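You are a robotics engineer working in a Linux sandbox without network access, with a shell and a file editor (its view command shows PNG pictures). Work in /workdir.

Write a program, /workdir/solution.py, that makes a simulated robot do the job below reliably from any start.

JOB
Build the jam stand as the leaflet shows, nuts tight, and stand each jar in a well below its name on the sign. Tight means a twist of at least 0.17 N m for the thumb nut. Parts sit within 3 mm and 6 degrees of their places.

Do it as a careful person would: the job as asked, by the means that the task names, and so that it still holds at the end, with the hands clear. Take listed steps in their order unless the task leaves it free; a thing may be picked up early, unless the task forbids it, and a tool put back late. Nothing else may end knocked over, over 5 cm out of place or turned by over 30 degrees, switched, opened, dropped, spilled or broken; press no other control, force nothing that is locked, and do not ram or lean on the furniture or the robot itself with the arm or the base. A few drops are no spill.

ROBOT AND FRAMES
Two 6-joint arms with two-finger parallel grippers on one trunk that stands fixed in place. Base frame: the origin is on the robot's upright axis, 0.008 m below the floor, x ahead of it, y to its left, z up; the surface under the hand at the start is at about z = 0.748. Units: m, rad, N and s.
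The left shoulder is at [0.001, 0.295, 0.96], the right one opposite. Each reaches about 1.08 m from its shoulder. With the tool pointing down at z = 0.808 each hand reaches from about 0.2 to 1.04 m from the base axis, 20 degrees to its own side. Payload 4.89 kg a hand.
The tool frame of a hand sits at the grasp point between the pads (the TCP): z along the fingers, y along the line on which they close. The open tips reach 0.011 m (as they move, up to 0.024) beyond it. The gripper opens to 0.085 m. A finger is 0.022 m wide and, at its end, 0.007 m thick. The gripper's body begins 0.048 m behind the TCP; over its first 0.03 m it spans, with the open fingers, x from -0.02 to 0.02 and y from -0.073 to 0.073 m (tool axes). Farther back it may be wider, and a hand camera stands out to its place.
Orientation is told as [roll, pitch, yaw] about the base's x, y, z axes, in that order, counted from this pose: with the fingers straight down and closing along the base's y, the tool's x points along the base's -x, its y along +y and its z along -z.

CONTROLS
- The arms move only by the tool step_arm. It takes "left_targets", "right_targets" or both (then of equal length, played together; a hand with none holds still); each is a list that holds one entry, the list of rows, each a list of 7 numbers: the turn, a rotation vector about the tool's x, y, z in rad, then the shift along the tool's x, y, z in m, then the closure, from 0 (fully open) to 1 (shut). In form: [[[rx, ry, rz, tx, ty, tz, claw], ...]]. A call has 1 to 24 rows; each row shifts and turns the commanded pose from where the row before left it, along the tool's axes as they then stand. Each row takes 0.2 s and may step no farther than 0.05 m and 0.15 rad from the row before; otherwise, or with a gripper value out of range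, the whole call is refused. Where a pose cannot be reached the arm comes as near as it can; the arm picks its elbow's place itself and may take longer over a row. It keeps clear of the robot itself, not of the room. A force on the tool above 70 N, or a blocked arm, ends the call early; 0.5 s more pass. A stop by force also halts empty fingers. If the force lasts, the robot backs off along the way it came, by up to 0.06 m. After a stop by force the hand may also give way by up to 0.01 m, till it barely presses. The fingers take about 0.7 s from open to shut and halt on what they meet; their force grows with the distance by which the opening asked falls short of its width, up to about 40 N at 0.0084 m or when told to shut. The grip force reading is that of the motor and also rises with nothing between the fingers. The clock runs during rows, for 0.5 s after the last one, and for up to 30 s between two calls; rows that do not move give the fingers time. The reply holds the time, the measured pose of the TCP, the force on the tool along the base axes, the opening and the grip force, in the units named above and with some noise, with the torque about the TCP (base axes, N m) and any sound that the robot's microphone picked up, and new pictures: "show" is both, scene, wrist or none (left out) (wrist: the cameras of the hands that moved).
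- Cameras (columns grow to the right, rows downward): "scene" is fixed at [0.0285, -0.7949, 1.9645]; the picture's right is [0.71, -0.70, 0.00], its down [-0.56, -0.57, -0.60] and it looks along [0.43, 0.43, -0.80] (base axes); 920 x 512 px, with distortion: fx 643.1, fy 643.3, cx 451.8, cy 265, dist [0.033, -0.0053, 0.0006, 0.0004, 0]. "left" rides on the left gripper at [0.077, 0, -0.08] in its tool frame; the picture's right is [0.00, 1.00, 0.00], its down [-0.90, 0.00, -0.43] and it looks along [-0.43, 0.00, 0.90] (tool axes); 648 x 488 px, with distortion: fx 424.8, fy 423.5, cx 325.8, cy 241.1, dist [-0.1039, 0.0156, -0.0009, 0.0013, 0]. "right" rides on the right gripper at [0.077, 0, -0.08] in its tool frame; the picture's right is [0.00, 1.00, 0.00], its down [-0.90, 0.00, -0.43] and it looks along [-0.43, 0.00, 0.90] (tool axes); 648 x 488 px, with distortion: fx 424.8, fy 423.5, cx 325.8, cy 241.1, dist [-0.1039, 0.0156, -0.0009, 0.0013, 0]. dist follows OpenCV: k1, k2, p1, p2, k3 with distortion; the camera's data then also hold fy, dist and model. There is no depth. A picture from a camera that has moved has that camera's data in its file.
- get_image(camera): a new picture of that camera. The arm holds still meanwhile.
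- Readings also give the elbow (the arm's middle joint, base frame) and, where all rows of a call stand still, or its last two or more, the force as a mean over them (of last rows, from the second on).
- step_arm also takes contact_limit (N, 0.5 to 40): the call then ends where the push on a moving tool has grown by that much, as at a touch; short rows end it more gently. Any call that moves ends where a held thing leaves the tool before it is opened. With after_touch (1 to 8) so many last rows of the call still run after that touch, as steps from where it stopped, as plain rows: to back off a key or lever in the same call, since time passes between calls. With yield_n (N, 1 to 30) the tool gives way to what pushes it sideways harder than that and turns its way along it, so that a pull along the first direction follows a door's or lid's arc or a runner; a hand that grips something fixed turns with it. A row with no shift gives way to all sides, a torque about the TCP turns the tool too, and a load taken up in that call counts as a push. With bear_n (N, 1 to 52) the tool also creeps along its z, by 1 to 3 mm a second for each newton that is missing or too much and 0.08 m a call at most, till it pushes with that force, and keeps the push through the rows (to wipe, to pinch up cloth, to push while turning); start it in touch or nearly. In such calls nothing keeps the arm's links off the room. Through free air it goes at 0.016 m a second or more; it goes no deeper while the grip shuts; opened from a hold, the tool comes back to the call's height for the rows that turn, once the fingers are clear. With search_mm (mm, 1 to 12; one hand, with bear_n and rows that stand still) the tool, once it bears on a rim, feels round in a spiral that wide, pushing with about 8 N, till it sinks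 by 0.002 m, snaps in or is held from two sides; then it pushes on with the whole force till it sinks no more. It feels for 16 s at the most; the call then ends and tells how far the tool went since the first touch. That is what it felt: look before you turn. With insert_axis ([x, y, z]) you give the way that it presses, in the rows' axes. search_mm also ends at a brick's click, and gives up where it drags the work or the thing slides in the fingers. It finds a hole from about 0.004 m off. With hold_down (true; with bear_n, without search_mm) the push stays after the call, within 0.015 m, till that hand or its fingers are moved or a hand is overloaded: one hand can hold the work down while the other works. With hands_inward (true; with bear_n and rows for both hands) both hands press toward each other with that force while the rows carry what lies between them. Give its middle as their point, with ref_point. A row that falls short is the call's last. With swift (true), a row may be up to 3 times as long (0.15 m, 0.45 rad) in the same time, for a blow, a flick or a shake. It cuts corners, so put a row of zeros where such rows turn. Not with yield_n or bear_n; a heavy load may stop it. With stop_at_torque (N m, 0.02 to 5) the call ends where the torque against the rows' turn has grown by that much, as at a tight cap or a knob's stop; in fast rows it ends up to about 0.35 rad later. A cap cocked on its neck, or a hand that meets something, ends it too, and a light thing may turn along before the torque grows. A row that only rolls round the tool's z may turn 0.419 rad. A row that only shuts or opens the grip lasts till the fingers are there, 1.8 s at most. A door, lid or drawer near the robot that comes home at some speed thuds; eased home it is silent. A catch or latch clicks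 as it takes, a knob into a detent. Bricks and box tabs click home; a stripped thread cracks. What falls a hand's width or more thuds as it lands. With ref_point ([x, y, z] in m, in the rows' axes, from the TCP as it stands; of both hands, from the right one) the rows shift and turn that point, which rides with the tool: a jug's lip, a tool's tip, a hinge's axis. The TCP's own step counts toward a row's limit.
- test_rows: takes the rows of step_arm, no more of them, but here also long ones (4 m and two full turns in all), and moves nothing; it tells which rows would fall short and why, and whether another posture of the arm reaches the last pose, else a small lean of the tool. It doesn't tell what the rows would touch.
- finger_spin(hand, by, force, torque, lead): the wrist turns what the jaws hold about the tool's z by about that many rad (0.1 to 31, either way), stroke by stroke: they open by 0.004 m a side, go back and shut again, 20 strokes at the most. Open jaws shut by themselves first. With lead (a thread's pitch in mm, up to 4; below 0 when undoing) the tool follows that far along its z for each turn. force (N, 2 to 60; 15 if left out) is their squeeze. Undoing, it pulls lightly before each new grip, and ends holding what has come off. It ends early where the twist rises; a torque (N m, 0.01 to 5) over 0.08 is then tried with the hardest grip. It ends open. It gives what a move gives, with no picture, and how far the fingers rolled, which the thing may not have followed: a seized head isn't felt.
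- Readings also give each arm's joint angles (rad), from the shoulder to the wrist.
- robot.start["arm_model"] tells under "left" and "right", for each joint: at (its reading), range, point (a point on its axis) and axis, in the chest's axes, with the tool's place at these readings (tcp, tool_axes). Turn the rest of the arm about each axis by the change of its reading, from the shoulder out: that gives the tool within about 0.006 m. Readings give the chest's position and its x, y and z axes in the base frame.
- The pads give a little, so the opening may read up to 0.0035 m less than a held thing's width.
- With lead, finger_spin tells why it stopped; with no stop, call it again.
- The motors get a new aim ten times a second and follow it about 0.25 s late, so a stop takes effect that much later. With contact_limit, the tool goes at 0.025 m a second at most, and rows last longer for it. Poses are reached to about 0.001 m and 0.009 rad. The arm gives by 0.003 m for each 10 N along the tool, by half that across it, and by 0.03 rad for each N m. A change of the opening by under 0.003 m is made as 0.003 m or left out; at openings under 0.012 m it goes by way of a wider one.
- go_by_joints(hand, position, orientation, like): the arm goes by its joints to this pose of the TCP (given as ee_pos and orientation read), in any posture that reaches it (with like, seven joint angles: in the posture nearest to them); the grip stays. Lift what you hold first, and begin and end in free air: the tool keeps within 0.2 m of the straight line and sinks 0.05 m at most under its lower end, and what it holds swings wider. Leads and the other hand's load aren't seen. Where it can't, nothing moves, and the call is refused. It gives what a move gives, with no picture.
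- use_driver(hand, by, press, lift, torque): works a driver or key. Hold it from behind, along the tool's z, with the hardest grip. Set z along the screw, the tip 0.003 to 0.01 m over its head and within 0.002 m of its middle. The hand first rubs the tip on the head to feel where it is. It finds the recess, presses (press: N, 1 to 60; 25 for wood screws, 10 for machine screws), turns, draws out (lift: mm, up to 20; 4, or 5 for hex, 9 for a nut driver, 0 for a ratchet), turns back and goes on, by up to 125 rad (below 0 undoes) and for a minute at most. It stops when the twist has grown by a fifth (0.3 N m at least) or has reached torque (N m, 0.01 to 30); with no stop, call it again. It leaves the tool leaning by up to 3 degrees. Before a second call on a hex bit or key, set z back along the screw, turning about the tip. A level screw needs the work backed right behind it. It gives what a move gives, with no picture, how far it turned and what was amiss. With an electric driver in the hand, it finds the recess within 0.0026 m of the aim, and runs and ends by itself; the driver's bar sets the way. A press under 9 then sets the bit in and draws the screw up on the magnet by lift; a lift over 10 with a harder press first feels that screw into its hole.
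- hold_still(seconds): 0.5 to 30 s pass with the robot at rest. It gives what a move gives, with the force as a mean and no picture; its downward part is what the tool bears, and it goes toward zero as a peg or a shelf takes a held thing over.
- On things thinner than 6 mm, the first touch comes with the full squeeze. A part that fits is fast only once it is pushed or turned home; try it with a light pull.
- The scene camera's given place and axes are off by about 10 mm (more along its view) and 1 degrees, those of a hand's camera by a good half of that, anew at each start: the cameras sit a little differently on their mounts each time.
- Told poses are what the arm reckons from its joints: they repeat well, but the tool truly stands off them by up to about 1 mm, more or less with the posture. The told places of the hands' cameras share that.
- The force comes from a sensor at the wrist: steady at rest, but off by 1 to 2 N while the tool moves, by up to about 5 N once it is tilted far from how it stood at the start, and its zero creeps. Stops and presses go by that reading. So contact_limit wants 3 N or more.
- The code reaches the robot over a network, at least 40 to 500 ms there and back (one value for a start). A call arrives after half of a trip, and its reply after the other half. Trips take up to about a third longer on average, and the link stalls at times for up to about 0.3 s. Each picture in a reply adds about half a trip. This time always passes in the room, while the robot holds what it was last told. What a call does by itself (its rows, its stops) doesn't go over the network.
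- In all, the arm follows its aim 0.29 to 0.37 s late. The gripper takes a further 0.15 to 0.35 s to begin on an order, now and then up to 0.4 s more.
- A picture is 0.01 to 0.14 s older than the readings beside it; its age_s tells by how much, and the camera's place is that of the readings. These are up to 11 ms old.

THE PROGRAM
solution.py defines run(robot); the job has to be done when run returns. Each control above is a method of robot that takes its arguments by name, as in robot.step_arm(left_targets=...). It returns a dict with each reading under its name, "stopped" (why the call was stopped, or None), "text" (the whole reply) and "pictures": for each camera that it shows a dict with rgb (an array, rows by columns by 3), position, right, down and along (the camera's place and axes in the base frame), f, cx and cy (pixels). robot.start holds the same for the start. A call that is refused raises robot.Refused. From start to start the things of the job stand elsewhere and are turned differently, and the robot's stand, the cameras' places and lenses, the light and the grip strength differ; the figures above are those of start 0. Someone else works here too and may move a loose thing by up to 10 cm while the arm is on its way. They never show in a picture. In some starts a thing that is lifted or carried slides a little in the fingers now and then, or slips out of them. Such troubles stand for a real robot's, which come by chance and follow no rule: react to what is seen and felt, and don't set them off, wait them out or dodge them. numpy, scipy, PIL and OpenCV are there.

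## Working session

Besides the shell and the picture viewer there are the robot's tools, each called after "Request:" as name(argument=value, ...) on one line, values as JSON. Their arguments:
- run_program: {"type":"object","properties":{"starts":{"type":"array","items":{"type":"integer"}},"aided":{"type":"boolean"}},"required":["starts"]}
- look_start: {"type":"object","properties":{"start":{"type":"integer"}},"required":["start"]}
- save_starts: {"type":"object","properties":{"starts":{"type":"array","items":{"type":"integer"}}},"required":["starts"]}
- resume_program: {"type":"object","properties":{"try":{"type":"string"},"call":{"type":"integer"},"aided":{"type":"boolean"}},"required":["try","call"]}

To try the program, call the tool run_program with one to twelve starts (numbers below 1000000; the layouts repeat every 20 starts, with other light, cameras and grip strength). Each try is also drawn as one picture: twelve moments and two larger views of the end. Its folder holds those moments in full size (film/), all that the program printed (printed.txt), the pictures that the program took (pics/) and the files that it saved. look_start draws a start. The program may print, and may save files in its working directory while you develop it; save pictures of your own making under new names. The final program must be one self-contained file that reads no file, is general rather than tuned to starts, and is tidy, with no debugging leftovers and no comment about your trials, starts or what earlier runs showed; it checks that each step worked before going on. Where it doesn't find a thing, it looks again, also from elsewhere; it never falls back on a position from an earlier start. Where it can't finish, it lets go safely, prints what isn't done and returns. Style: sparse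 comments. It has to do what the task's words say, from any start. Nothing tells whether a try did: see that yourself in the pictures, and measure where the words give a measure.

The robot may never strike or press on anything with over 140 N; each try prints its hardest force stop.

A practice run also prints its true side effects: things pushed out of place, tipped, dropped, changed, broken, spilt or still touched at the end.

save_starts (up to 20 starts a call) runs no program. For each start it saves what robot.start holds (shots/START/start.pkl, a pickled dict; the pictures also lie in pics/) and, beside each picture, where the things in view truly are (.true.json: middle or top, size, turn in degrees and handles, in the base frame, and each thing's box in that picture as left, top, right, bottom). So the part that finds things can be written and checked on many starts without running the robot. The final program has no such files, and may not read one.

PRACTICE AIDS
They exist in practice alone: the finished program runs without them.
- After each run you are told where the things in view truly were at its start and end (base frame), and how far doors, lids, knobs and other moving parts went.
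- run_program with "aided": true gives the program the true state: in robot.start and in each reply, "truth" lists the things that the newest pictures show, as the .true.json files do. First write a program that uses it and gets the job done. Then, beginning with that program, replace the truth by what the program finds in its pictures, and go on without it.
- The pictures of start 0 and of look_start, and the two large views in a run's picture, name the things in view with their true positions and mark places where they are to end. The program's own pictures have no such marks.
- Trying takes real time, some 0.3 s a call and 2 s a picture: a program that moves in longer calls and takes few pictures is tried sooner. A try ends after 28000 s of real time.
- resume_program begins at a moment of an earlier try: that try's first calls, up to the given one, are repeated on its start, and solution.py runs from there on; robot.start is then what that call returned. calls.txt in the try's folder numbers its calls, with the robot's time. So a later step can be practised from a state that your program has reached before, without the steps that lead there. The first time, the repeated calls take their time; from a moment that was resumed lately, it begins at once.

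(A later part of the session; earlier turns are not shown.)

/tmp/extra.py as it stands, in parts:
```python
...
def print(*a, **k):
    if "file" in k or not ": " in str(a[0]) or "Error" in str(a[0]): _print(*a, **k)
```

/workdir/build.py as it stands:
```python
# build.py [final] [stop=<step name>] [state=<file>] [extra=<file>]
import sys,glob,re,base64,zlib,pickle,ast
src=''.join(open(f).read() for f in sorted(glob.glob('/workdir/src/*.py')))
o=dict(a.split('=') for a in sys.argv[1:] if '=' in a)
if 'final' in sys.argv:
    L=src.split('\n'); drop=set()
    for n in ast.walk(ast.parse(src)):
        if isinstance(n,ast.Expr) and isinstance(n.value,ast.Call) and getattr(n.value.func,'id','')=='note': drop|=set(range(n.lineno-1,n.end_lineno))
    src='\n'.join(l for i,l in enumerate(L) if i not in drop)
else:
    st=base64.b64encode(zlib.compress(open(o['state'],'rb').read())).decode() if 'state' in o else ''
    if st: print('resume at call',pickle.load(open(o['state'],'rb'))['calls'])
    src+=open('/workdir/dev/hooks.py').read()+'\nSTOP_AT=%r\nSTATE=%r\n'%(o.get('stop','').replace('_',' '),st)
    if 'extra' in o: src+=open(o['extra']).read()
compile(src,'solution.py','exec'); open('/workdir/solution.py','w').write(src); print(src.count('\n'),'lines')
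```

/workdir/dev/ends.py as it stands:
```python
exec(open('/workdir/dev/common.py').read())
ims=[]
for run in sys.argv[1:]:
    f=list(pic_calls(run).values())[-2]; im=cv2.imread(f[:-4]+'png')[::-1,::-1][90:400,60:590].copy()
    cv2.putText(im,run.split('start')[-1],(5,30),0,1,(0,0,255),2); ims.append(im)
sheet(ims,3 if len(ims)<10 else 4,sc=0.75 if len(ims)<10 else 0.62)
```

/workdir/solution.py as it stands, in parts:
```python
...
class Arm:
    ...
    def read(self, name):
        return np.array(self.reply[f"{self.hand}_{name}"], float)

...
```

Request:
run_program(starts=[124,121])

```text
start 124: the program ran to its end; ended at 688 s after 325 calls; force stops 0; side effects: none; picture: runs/029_start124/film.png
truly, at the start (base frame, m): stand plinth middle [0.837, 0.158, 0.74], turned 80.0 degrees; stepped cheek middle [0.81, -0.155, 0.803], turned -75.0 degrees; stepped cheek middle [0.797, -0.103, 0.803], turned -75.0 degrees; cross rail middle [0.625, 0.138, 0.748], turned -84.0 degrees; jam sign middle [0.665, 0.143, 0.778], turned -84.0 degrees; jar shelf middle [0.783, 0.387, 0.737], turned 7.0 degrees; jar shelf middle [0.812, 0.629, 0.737], turned -109.0 degrees; gooseberry jar middle [0.678, -0.053, 0.754], turned -88.0 degrees; apricot jar middle [0.783, -0.364, 0.754], turned 38.0 degrees; strawberry jar middle [0.655, -0.27, 0.754], turned 122.0 degrees; blackberry jar middle [0.598, 0.025, 0.754], turned -88.0 degrees; blackberry jar middle [0.607, -0.134, 0.754], turned 42.0 degrees; strawberry jar middle [1.037, -0.051, 0.754], turned 107.0 degrees; apricot jar middle [0.799, -0.273, 0.754], turned -137.0 degrees; gooseberry jar middle [0.951, -0.256, 0.754], turned 169.0 degrees; thumb nut middle [0.657, 0.582, 0.738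], turned -65.0 degrees
truly, at the end (base frame, m): stand plinth middle [0.837, 0.158, 0.74], turned 80.0 degrees; stepped cheek middle [0.815, 0.03, 0.806], turned 80.0 degrees; stepped cheek middle [0.86, 0.286, 0.806], turned 80.0 degrees; cross rail middle [0.912, 0.145, 0.774], turned 80.0 degrees; jam sign middle [0.665, 0.143, 0.778], turned -84.0 degrees; jar shelf middle [0.783, 0.387, 0.737], turned 7.0 degrees; jar shelf middle [0.812, 0.629, 0.737], turned -109.0 degrees; gooseberry jar middle [0.678, -0.053, 0.754], turned -88.0 degrees; strawberry jar middle [0.655, -0.27, 0.754], turned 122.0 degrees; blackberry jar middle [0.607, -0.134, 0.754], turned 42.0 degrees; strawberry jar middle [1.037, -0.051, 0.754], turned 107.0 degrees; apricot jar middle [0.799, -0.273, 0.754], turned -137.0 degrees; thumb nut middle [0.657, 0.582, 0.738], turned -65.0 degrees; thumb nut middle [0.578, 0.508, 0.738], turned -141.0 degrees; thumb nut middle [0.579, 0.656, 0.738], turned 37.0 degrees; thumb nut middle [0.696, 0.478, 0.738], turned -26.0 degrees
stock 1 19 [0.8372, 0.1583, 0.7392] ('strawberry', 'apricot', 'gooseberry', 'blackberry') 3
forced
stock 2 19 [0.8371, 0.1583, 0.7394] ('strawberry', 'apricot', 'gooseberry', 'blackberry') 3
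forced
stock 3 19 [0.8371, 0.1584, 0.7393] ('strawberry', 'apricot', 'gooseberry', 'blackberry') 3

start 121: the program ran to its end; ended at 744 s after 340 calls; force stops 0; side effects: none; picture: runs/029_start121/film.png
truly, at the start (base frame, m): stand plinth middle [0.822, -0.193, 0.741], turned -105.0 degrees; stepped cheek middle [0.792, -0.49, 0.803], turned -84.0 degrees; stepped cheek middle [0.786, -0.437, 0.803], turned -84.0 degrees; cross rail middle [0.597, -0.135, 0.749], turned -108.0 degrees; jam sign middle [0.635, -0.147, 0.778], turned -108.0 degrees; jar shelf middle [0.794, 0.058, 0.738], turned -8.0 degrees; jar shelf middle [0.806, 0.143, 0.738], turned -6.0 degrees; gooseberry jar middle [0.564, -0.405, 0.755], turned -100.0 degrees; apricot jar middle [0.575, -0.615, 0.755], turned 117.0 degrees; strawberry jar middle [0.554, -0.533, 0.755], turned 30.0 degrees; blackberry jar middle [0.638, -0.339, 0.755], turned -10.0 degrees; blackberry jar middle [0.644, -0.452, 0.755], turned -79.0 degrees; strawberry jar middle [0.734, -0.695, 0.755], turned 51.0 degrees; apricot jar middle [0.732, -0.608, 0.755], turned -6.0 degrees; gooseberry jar middle [0.967, -0.585, 0.755], turned 41.0 degrees; thumb nut middle [0.607, 0.082, 0.739], turned -130.0 degrees
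truly, at the end (base frame, m): stand plinth middle [0.822, -0.193, 0.741], turned -105.0 degrees; stepped cheek middle [0.788, -0.318, 0.806], turned -105.0 degrees; stepped cheek middle [0.856, -0.067, 0.806], turned -105.0 degrees; cross rail middle [0.749, -0.173, 0.775], turned -105.0 degrees; jam sign middle [0.633, -0.146, 0.778], turned -108.0 degrees; jar shelf middle [0.794, 0.058, 0.738], turned -8.0 degrees; jar shelf middle [0.806, 0.143, 0.738], turned -6.0 degrees; gooseberry jar middle [0.564, -0.405, 0.755], turned -100.0 degrees; apricot jar middle [0.575, -0.615, 0.755], turned 117.0 degrees; strawberry jar middle [0.554, -0.533, 0.755], turned 30.0 degrees; blackberry jar middle [0.638, -0.339, 0.755], turned -10.0 degrees; blackberry jar middle [0.644, -0.452, 0.755], turned -79.0 degrees; strawberry jar middle [0.734, -0.695, 0.755], turned 51.0 degrees; apricot jar middle [0.732, -0.608, 0.755], turned -6.0 degrees; gooseberry jar middle [0.967, -0.585, 0.755], turned 41.0 degrees; thumb nut middle [0.818, 0.36, 0.739], turned -54.0 degrees
stock 1 19 [0.822, -0.193, 0.7386] ('strawberry', 'apricot', 'gooseberry', 'blackberry') 3
forced
stock 2 19 [0.822, -0.193, 0.7392] ('strawberry', 'apricot', 'gooseberry', 'blackberry') 3
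forced
stock 3 19 [0.8221, -0.1929, 0.7383] ('strawberry', 'apricot', 'gooseberry', 'blackberry') 3
```

```bash
cd /workdir && python build.py final && cp solution.py /tmp/final_030.py && rm -rf /tmp/src_030 && cp -r src /tmp/src_030; awk 'length>120{print FILENAME": "FNR}' solution.py; grep -n "note(\|checkpoint\|dump(\|show(\|open(\|truth" solution.py; python - <<'E'
import ast,re
s=open('/workdir/solution.py').read(); t=ast.parse(s)
names=[n.name for n in ast.walk(t) if isinstance(n,(ast.FunctionDef,ast.ClassDef))]+[x.id for n in t.body if isinstance(n,ast.Assign) for x in n.targets]
print([n for n in names if len(re.findall(r'\b'+n+r'\b',s))<2])
E
sed -n '/^class Job/,/def slot/p' solution.py; tail -22 solution.py
```

```text
2163 lines
['__lt__']
class Job:
    def __init__(self, robot):
        self.robot, self.room = robot, Room(robot)
        self.planner, self.handler = Planner(self.room), Handler(self.room)
        self.jams, self.jar_order, self.plan = None, (JAMS, JAMS), None

    def inspect(self, part, sight, reader):
        """What the reader makes of a part's face. Sight is the heading, in the part's frame, along which it is seen."""
        room, views, reading = self.room, [], None
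        arm = room.nearer_arm(part.middle)
        target = apply(part.T, part.shape.middle - yawed(sight)[:3, 0] * part.shape.high)
        for aside, slant in ((0, 35), (0, 22), (0, 14), (50, 35), (-50, 35)):
            if not reading:
                heading = wrap(yaw_of(part.T) + sight + aside * DEG)
                views += room.look_round(arm, [(target, heading, slant * DEG, 0.29)])
                reading = reader(part, views, room.scene)
        return reading

    def read_face(self, part, sight, reader):
        """Finds the marked face of a part, on the robot's side first, and turns the part's frame to suit."""
        if np.cos(yaw_of(part.T) + sight) < 0:
            part.T = part.T @ HALF_TURN
        for _ in range(2):
            reading = self.inspect(part, sight, reader)
            if not reading:
                part.T = part.T @ HALF_TURN
            if reading is not None:
                return reading
        raise Trouble(f"the front of the {part.kind} cannot be made out")

    def take_stock(self):
        room = self.room
        room.survey()
        self.read_face(room.plinth, 0, shows_label)
        for kind in KIT:
            room.find_missing(kind)
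        sign = next((part for part in room.loose if part.kind == "sign"), None)
        if sign is None:
            raise Trouble("the sign is not to be seen")
        self.jams = self.read_face(sign, -np.pi / 2, read_sign)
        for part in room.loose:
            if part.kind in ("sign", "cheek") and part.T[2, 3] > room.floor + 0.0025:
                offset = (0, RACK_PITCH / 2 * (part.kind == "sign"), -0.005)
                room.racks.append(Part(part.kind + " rack", part.T @ pose(offset)))
        ways = {jam: sorted(norm(part.middle - room.plinth.middle) for part in room.loose if part.kind == jam)
                for jam in JAMS}
        self.jar_order = [sorted(JAMS, key=lambda jam: ways[jam][turn:]) for turn in (0, 1)]

    def prepare(self):
        """Takes stock of the table, and does so anew if something could not be made out."""
        for _ in range(3):
            try:
                self.take_stock()
                return
            except (Trouble, self.robot.Refused) as trouble:
                print(trouble)
        raise Stuck("the parts could not be made out")

    def slot(self, side):
            except (Trouble, self.robot.Refused) as trouble:
                print(trouble)

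    def undone(self):
        return [step for step in self.steps() if step[0] not in self.room.stand]


def run(robot):
    job = Job(robot)
    try:
        job.prepare()
        for _ in range(3):
            for step in job.undone():
                job.complete(*step)
            job.look_back()
            if not job.undone():
                break
    except Exception as trouble:  # whatever ends the work, the hands still let go and draw back
        print(f"Stopped: {trouble}")
    job.withdraw()
    names = [name for name, _, _ in job.undone()]
    print("Not done: " + ", ".join(names) if names else "The stand is built and stocked.")
```

Request:
run_program(starts=[136,137,138,139,140,141,142,143])

```text
start 136: the program ran to its end; ended at 2821 s after 811 calls; force stops 0; side effects: none; picture: runs/030_start136/film.png
truly, at the start (base frame, m): stand plinth middle [0.754, -0.044, 0.747], turned -93.0 degrees; stepped cheek middle [0.751, -0.312, 0.809], turned -92.0 degrees; stepped cheek middle [0.753, -0.258, 0.809], turned -92.0 degrees; cross rail middle [0.575, -0.039, 0.755], turned -88.0 degrees; jam sign middle [0.615, -0.037, 0.784], turned -88.0 degrees; jar shelf middle [0.732, 0.177, 0.744], turned 2.0 degrees; jar shelf middle [0.765, 0.322, 0.744], turned -5.0 degrees; gooseberry jar middle [0.545, -0.313, 0.761], turned -109.0 degrees; apricot jar middle [0.91, -0.278, 0.761], turned -163.0 degrees; strawberry jar middle [0.708, -0.504, 0.761], turned -12.0 degrees; blackberry jar middle [0.565, -0.231, 0.761], turned 62.0 degrees; blackberry jar middle [0.534, -0.474, 0.761], turned -145.0 degrees; strawberry jar middle [0.879, -0.511, 0.761], turned -34.0 degrees; apricot jar middle [0.624, -0.396, 0.761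], turned -156.0 degrees; gooseberry jar middle [0.761, -0.401, 0.761], turned -102.0 degrees; thumb nut middle [0.536, 0.297, 0.745], turned -38.0 degrees
truly, at the end (base frame, m): stand plinth middle [0.753, -0.045, 0.747], turned -93.0 degrees; stepped cheek middle [0.747, -0.175, 0.812], turned -94.0 degrees; stepped cheek middle [0.761, 0.085, 0.812], turned -93.0 degrees; cross rail middle [0.678, -0.041, 0.781], turned -93.0 degrees; jam sign middle [0.83, -0.049, 0.895], turned -93.0 degrees; jar shelf middle [0.698, -0.042, 0.802], turned -93.0 degrees; jar shelf middle [0.774, -0.046, 0.852], turned -93.0 degrees; gooseberry jar middle [0.697, -0.069, 0.825], turned -97.0 degrees; apricot jar middle [0.776, -0.019, 0.875], turned -136.0 degrees; strawberry jar middle [0.779, 0.035, 0.875], turned -45.0 degrees; blackberry jar middle [0.77, -0.127, 0.875], turned 57.0 degrees; blackberry jar middle [0.694, -0.123, 0.825], turned -73.0 degrees; strawberry jar middle [0.702, 0.039, 0.825], turned 40.0 degrees; apricot jar middle [0.699, -0.016, 0.825], turned -82.0 degrees; gooseberry jar middle [0.773, -0.072, 0.875], turned -31.0 degrees; thumb nut middle [0.692, -0.171, 0.817], turned -82.0 degrees
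The stand is built and stocked.

start 137: the program ran to its end; ended at 2344 s after 754 calls; force stops 0; side effects: none; picture: runs/030_start137/film.png
truly, at the start (base frame, m): stand plinth middle [0.702, 0.089, 0.759], turned -91.0 degrees; stepped cheek middle [0.765, -0.2, 0.821], turned -73.0 degrees; stepped cheek middle [0.75, -0.148, 0.821], turned -73.0 degrees; cross rail middle [0.502, 0.032, 0.766], turned -88.0 degrees; jam sign middle [0.542, 0.034, 0.796], turned -88.0 degrees; jar shelf middle [0.611, 0.299, 0.755], turned 1.0 degrees; jar shelf middle [0.51, 0.521, 0.755], turned 100.0 degrees; gooseberry jar middle [0.43, 0.015, 0.772], turned 163.0 degrees; apricot jar middle [0.707, -0.283, 0.772], turned -13.0 degrees; strawberry jar middle [0.487, -0.309, 0.772], turned -52.0 degrees; blackberry jar middle [0.432, -0.225, 0.772], turned -173.0 degrees; blackberry jar middle [0.49, -0.39, 0.772], turned 59.0 degrees; strawberry jar middle [0.558, -0.259, 0.772], turned 170.0 degrees; apricot jar middle [0.615, -0.365, 0.772], turned 97.0 degrees; gooseberry jar middle [0.839, -0.381, 0.772], turned 174.0 degrees; thumb nut middle [0.647, 0.466, 0.756], turned 78.0 degrees
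truly, at the end (base frame, m): stand plinth middle [0.702, 0.089, 0.759], turned -91.0 degrees; stepped cheek middle [0.699, -0.041, 0.824], turned -92.0 degrees; stepped cheek middle [0.705, 0.219, 0.824], turned -92.0 degrees; cross rail middle [0.626, 0.091, 0.792], turned -91.0 degrees; jam sign middle [0.778, 0.087, 0.907], turned -91.0 degrees; jar shelf middle [0.723, 0.088, 0.863], turned 89.0 degrees; jar shelf middle [0.647, 0.091, 0.813], turned -91.0 degrees; gooseberry jar middle [0.723, 0.061, 0.886], turned 175.0 degrees; apricot jar middle [0.724, 0.115, 0.886], turned -30.0 degrees; strawberry jar middle [0.649, 0.172, 0.836], turned -10.0 degrees; blackberry jar middle [0.721, 0.007, 0.886], turned -115.0 degrees; blackberry jar middle [0.645, 0.011, 0.836], turned 134.0 degrees; strawberry jar middle [0.725, 0.169, 0.886], turned 154.0 degrees; apricot jar middle [0.648, 0.119, 0.836], turned 171.0 degrees; gooseberry jar middle [0.646, 0.064, 0.836], turned -126.0 degrees; thumb nut middle [0.644, -0.039, 0.828], turned 16.0 degrees
The stand is built and stocked.

start 138: the program ran to its end; ended at 2491 s after 778 calls; force stops 0; side effects: none; picture: runs/030_start138/film.png
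truly, at the start (base frame, m): stand plinth middle [0.815, 0.078, 0.757], turned -95.0 degrees; stepped cheek middle [0.845, -0.193, 0.819], turned -85.0 degrees; stepped cheek middle [0.84, -0.139, 0.819], turned -85.0 degrees; cross rail middle [0.605, 0.081, 0.765], turned -90.0 degrees; jam sign middle [0.645, 0.081, 0.794], turned -90.0 degrees; jar shelf middle [0.737, 0.296, 0.754], turned 3.0 degrees; jar shelf middle [0.851, 0.544, 0.754], turned -93.0 degrees; gooseberry jar middle [0.719, -0.402, 0.771], turned -99.0 degrees; apricot jar middle [0.633, -0.264, 0.771], turned -177.0 degrees; strawberry jar middle [0.645, -0.351, 0.771], turned -79.0 degrees; blackberry jar middle [0.631, -0.146, 0.771], turned -12.0 degrees; blackberry jar middle [1.06, -0.225, 0.771], turned -66.0 degrees; strawberry jar middle [0.736, -0.251, 0.771], turned 99.0 degrees; apricot jar middle [0.906, -0.263, 0.771], turned -157.0 degrees; gooseberry jar middle [0.85, -0.362, 0.771], turned 16.0 degrees; thumb nut middle [0.667, 0.512, 0.755], turned 165.0 degrees
truly, at the end (base frame, m): stand plinth middle [0.815, 0.078, 0.757], turned -95.0 degrees; stepped cheek middle [0.805, -0.051, 0.822], turned -95.0 degrees; stepped cheek middle [0.825, 0.208, 0.822], turned -95.0 degrees; cross rail middle [0.739, 0.085, 0.791], turned -94.0 degrees; jam sign middle [0.891, 0.072, 0.905], turned -94.0 degrees; jar shelf middle [0.836, 0.077, 0.862], turned -94.0 degrees; jar shelf middle [0.76, 0.083, 0.812], turned 86.0 degrees; gooseberry jar middle [0.758, 0.056, 0.835], turned -29.0 degrees; apricot jar middle [0.761, 0.111, 0.835], turned -152.0 degrees; strawberry jar middle [0.766, 0.164, 0.835], turned -10.0 degrees; blackberry jar middle [0.829, -0.004, 0.885],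 turned 12.0 degrees; blackberry jar middle [0.753, 0.002, 0.835], turned -25.0 degrees; strawberry jar middle [0.842, 0.158, 0.885], turned 79.0 degrees; apricot jar middle [0.838, 0.104, 0.885], turned -94.0 degrees; gooseberry jar middle [0.833, 0.05, 0.885], turned 72.0 degrees; thumb nut middle [0.846, 0.206, 0.877], turned 130.0 degrees
upper apricot jar: the apricot is not where it was
The stand is built and stocked.

start 139: the program ran to its end; ended at 2930 s after 783 calls; force stops 0; side effects: none; picture: runs/030_start139/film.png
truly, at the start (base frame, m): stand plinth middle [0.704, -0.089, 0.76], turned -106.0 degrees; stepped cheek middle [0.633, -0.359, 0.822], turned -102.0 degrees; stepped cheek middle [0.644, -0.307, 0.822], turned -102.0 degrees; cross rail middle [0.492, -0.04, 0.768], turned -103.0 degrees; jam sign middle [0.531, -0.049, 0.797], turned -103.0 degrees; jar shelf middle [0.682, 0.134, 0.757], turned -7.0 degrees; jar shelf middle [0.714, 0.238, 0.757], turned -7.0 degrees; gooseberry jar middle [0.515, -0.472, 0.774], turned 79.0 degrees; apricot jar middle [0.597, -0.566, 0.774], turned -92.0 degrees; strawberry jar middle [0.447, -0.428, 0.774], turned -99.0 degrees; blackberry jar middle [0.467, -0.266, 0.774], turned -47.0 degrees; blackberry jar middle [0.656, -0.489, 0.774], turned -12.0 degrees; strawberry jar middle [0.486, -0.351, 0.774], turned -56.0 degrees; apricot jar middle [0.84, -0.511, 0.774], turned -116.0 degrees; gooseberry jar middle [0.827, -0.373, 0.774], turned 6.0 degrees; thumb nut middle [0.771, 0.38, 0.758], turned 99.0 degrees
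truly, at the end (base frame, m): stand plinth middle [0.704, -0.089, 0.76], turned -106.0 degrees; stepped cheek middle [0.668, -0.214, 0.825], turned -107.0 degrees; stepped cheek middle [0.741, 0.036, 0.825], turned -106.0 degrees; cross rail middle [0.632, -0.068, 0.794], turned -106.0 degrees; jam sign middle [0.777, -0.111, 0.908], turned -106.0 degrees; jar shelf middle [0.724, -0.095, 0.865], turned 74.0 degrees; jar shelf middle [0.652, -0.073, 0.815], turned -106.0 degrees; gooseberry jar middle [0.644, -0.099, 0.838], turned 153.0 degrees; apricot jar middle [0.659, -0.047, 0.838], turned -19.0 degrees; strawberry jar middle [0.675, 0.004, 0.838], turned -55.0 degrees; blackberry jar middle [0.701, -0.173, 0.888], turned -18.0 degrees; blackberry jar middle [0.628, -0.151, 0.838], turned 29.0 degrees; strawberry jar middle [0.747, -0.018, 0.888], turned -26.0 degrees; apricot jar middle [0.731, -0.069, 0.888], turned -57.0 degrees; gooseberry jar middle [0.716, -0.122, 0.888], turned 111.0 degrees; thumb nut middle [0.688, -0.22, 0.88], turned 43.0 degrees
The stand is built and stocked.

start 140: the program ran to its end; ended at 2532 s after 761 calls; force stops 0; side effects: none; picture: runs/030_start140/film.png
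truly, at the start (base frame, m): stand plinth middle [0.731, -0.107, 0.752], turned -80.0 degrees; stepped cheek middle [0.74, -0.422, 0.814], turned -123.0 degrees; stepped cheek middle [0.77, -0.377, 0.814], turned -123.0 degrees; cross rail middle [0.474, -0.068, 0.76], turned -91.0 degrees; jam sign middle [0.514, -0.068, 0.789], turned -91.0 degrees; jar shelf middle [0.702, 0.13, 0.749], turned -3.0 degrees; jar shelf middle [0.76, 0.363, 0.749], turned 106.0 degrees; gooseberry jar middle [0.479, -0.32, 0.766], turned 98.0 degrees; apricot jar middle [0.517, -0.57, 0.766], turned 154.0 degrees; strawberry jar middle [0.5, -0.399, 0.766], turned -168.0 degrees; blackberry jar middle [0.575, -0.343, 0.766], turned 24.0 degrees; blackberry jar middle [0.622, -0.581, 0.766], turned -113.0 degrees; strawberry jar middle [0.579, -0.421, 0.766], turned -55.0 degrees; apricot jar middle [0.858, -0.535, 0.766], turned 174.0 degrees; gooseberry jar middle [0.729, -0.569, 0.766], turned 174.0 degrees; thumb nut middle [0.505, 0.402, 0.75], turned 73.0 degrees
truly, at the end (base frame, m): stand plinth middle [0.732, -0.107, 0.752], turned -80.0 degrees; stepped cheek middle [0.754, -0.235, 0.817], turned -80.0 degrees; stepped cheek middle [0.708, 0.02, 0.817], turned -80.0 degrees; cross rail middle [0.656, -0.12, 0.786], turned -80.0 degrees; jam sign middle [0.806, -0.094, 0.9], turned -80.0 degrees; jar shelf middle [0.678, -0.117, 0.807], turned -80.0 degrees; jar shelf middle [0.751, -0.103, 0.857], turned 100.0 degrees; gooseberry jar middle [0.756, -0.13, 0.88], turned 105.0 degrees; apricot jar middle [0.673, -0.091, 0.83], turned -102.0 degrees; strawberry jar middle [0.664, -0.037, 0.83], turned -145.0 degrees; blackberry jar middle [0.767, -0.183, 0.88],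 turned 1.0 degrees; blackberry jar middle [0.692, -0.197, 0.83], turned -11.0 degrees; strawberry jar middle [0.737, -0.023, 0.88], turned 13.0 degrees; apricot jar middle [0.746, -0.076, 0.88], turned -101.0 degrees; gooseberry jar middle [0.683, -0.143, 0.83], turned -146.0 degrees; thumb nut middle [0.775, -0.232, 0.872], turned -7.0 degrees
The stand is built and stocked.

start 141: the program ran to its end; ended at 2615 s after 859 calls; force stops 0; side effects: none; picture: runs/030_start141/film.png
truly, at the start (base frame, m): stand plinth middle [0.822, -0.193, 0.748], turned -105.0 degrees; stepped cheek middle [0.792, -0.49, 0.811], turned -84.0 degrees; stepped cheek middle [0.786, -0.437, 0.811], turned -84.0 degrees; cross rail middle [0.597, -0.135, 0.756], turned -108.0 degrees; jam sign middle [0.635, -0.147, 0.786], turned -108.0 degrees; jar shelf middle [0.794, 0.058, 0.745], turned -8.0 degrees; jar shelf middle [0.806, 0.143, 0.745], turned -6.0 degrees; gooseberry jar middle [0.564, -0.405, 0.762], turned -100.0 degrees; apricot jar middle [0.575, -0.615, 0.762], turned 117.0 degrees; strawberry jar middle [0.554, -0.533, 0.762], turned 30.0 degrees; blackberry jar middle [0.638, -0.339, 0.762], turned -10.0 degrees; blackberry jar middle [0.644, -0.452, 0.762], turned -79.0 degrees; strawberry jar middle [0.734, -0.695, 0.762], turned 51.0 degrees; apricot jar middle [0.732, -0.608, 0.762], turned -6.0 degrees; gooseberry jar middle [0.967, -0.585, 0.762], turned 41.0 degrees; thumb nut middle [0.607, 0.082, 0.746], turned -130.0 degrees
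truly, at the end (base frame, m): stand plinth middle [0.822, -0.193, 0.748], turned -105.0 degrees; stepped cheek middle [0.788, -0.318, 0.814], turned -105.0 degrees; stepped cheek middle [0.856, -0.067, 0.814], turned -105.0 degrees; cross rail middle [0.749, -0.173, 0.782], turned -105.0 degrees; jam sign middle [0.895, -0.213, 0.897], turned -105.0 degrees; jar shelf middle [0.769, -0.178, 0.803], turned 75.0 degrees; jar shelf middle [0.842, -0.199, 0.853], turned 75.0 degrees; gooseberry jar middle [0.836, -0.225, 0.876], turned -160.0 degrees; apricot jar middle [0.775, -0.151, 0.826], turned -168.0 degrees; strawberry jar middle [0.863, -0.12, 0.876], turned 164.0 degrees; blackberry jar middle [0.821, -0.277, 0.876], turned 21.0 degrees; blackberry jar middle [0.748, -0.256, 0.826], turned -35.0 degrees; strawberry jar middle [0.79, -0.1, 0.826], turned 126.0 degrees; apricot jar middle [0.849, -0.172, 0.876], turned 129.0 degrees; gooseberry jar middle [0.762, -0.204, 0.826], turned 106.0 degrees; thumb nut middle [0.803, -0.052, 0.818], turned -160.0 degrees
rail: the rail slipped out of the fingers
The stand is built and stocked.

start 142: the program ran to its end; ended at 2525 s after 824 calls; force stops 0; side effects: none; picture: runs/030_start142/film.png
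truly, at the start (base frame, m): stand plinth middle [0.852, -0.007, 0.757], turned -91.0 degrees; stepped cheek middle [0.883, -0.302, 0.82], turned -87.0 degrees; stepped cheek middle [0.88, -0.248, 0.82], turned -87.0 degrees; cross rail middle [0.639, -0.015, 0.765], turned -81.0 degrees; jam sign middle [0.678, -0.009, 0.795], turned -81.0 degrees; jar shelf middle [0.766, 0.205, 0.754], turned 1.0 degrees; jar shelf middle [0.874, 0.316, 0.754], turned -5.0 degrees; gooseberry jar middle [0.874, -0.396, 0.771], turned -119.0 degrees; apricot jar middle [0.669, -0.26, 0.771], turned 169.0 degrees; strawberry jar middle [0.802, -0.411, 0.771], turned 91.0 degrees; blackberry jar middle [0.75, -0.246, 0.771], turned 9.0 degrees; blackberry jar middle [0.823, -0.527, 0.771], turned -45.0 degrees; strawberry jar middle [0.706, -0.426, 0.771], turned -105.0 degrees; apricot jar middle [1.065, -0.374, 0.771], turned -155.0 degrees; gooseberry jar middle [1.113, -0.296, 0.771], turned 31.0 degrees; thumb nut middle [0.999, 0.224, 0.755], turned -24.0 degrees
truly, at the end (base frame, m): stand plinth middle [0.852, -0.007, 0.757], turned -91.0 degrees; stepped cheek middle [0.851, -0.137, 0.823], turned -91.0 degrees; stepped cheek middle [0.854, 0.123, 0.823], turned -91.0 degrees; cross rail middle [0.777, -0.006, 0.791], turned -91.0 degrees; jam sign middle [0.929, -0.009, 0.906], turned -91.0 degrees; jar shelf middle [0.874, -0.007, 0.862], turned -91.0 degrees; jar shelf middle [0.798, -0.006, 0.812], turned -91.0 degrees; gooseberry jar middle [0.873, -0.034, 0.885], turned -58.0 degrees; apricot jar middle [0.874, 0.02, 0.885], turned -160.0 degrees; strawberry jar middle [0.875, 0.074, 0.885], turned 164.0 degrees; blackberry jar middle [0.873, -0.088, 0.885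], turned 38.0 degrees; blackberry jar middle [0.797, -0.088, 0.835], turned 28.0 degrees; strawberry jar middle [0.799, 0.075, 0.835], turned -31.0 degrees; apricot jar middle [0.798, 0.021, 0.835], turned 144.0 degrees; gooseberry jar middle [0.797, -0.033, 0.835], turned 32.0 degrees; thumb nut middle [0.796, -0.136, 0.827], turned -71.0 degrees
upper blackberry jar: the blackberry is not where it was
The stand is built and stocked.

start 143: the program ran to its end; ended at 2359 s after 784 calls; force stops 0; side effects: none; picture: runs/030_start143/film.png
truly, at the start (base frame, m): stand plinth middle [0.743, -0.017, 0.747], turned -90.0 degrees; stepped cheek middle [0.767, -0.276, 0.81], turned -90.0 degrees; stepped cheek middle [0.767, -0.222, 0.81], turned -90.0 degrees; cross rail middle [0.541, 0.0, 0.755], turned -85.0 degrees; jam sign middle [0.58, 0.004, 0.785], turned -85.0 degrees; jar shelf middle [0.689, 0.208, 0.744], turned -4.0 degrees; jar shelf middle [0.666, 0.328, 0.744], turned -1.0 degrees; gooseberry jar middle [0.53, -0.201, 0.761], turned 42.0 degrees; apricot jar middle [0.586, -0.284, 0.761], turned -16.0 degrees; strawberry jar middle [0.581, -0.456, 0.761], turned 142.0 degrees; blackberry jar middle [0.711, -0.346, 0.761], turned -81.0 degrees; blackberry jar middle [0.481, -0.421, 0.761], turned 93.0 degrees; strawberry jar middle [0.616, -0.373, 0.761], turned 73.0 degrees; apricot jar middle [0.86, -0.397, 0.761], turned 29.0 degrees; gooseberry jar middle [0.685, -0.442, 0.761], turned -34.0 degrees; thumb nut middle [0.625, 0.486, 0.745], turned 104.0 degrees
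truly, at the end (base frame, m): stand plinth middle [0.743, -0.017, 0.747], turned -90.0 degrees; stepped cheek middle [0.742, -0.147, 0.813], turned -90.0 degrees; cross rail middle [0.667, -0.017, 0.781], turned -90.0 degrees; jam sign middle [0.819, -0.017, 0.896], turned -90.0 degrees; jar shelf middle [0.687, -0.017, 0.802], turned -90.0 degrees; jar shelf middle [0.764, -0.018, 0.852], turned -90.0 degrees; gooseberry jar middle [0.765, -0.045, 0.875], turned 41.0 degrees; apricot jar middle [0.765, 0.009, 0.875], turned -18.0 degrees; blackberry jar middle [0.763, -0.099, 0.875], turned -36.0 degrees; blackberry jar middle [0.687, -0.099, 0.825], turned 94.0 degrees; apricot jar middle [0.688, 0.011, 0.825], turned 75.0 degrees; gooseberry jar middle [0.687, -0.043, 0.825], turned 34.0 degrees; thumb nut middle [0.687, -0.146, 0.817], turned 49.0 degrees; thumb nut middle [0.763, -0.147, 0.867], turned 148.0 degrees
The stand is built and stocked.
```

```bash
cd /workdir; python dev/ends.py runs/030_*
```

```text
(no output)
```

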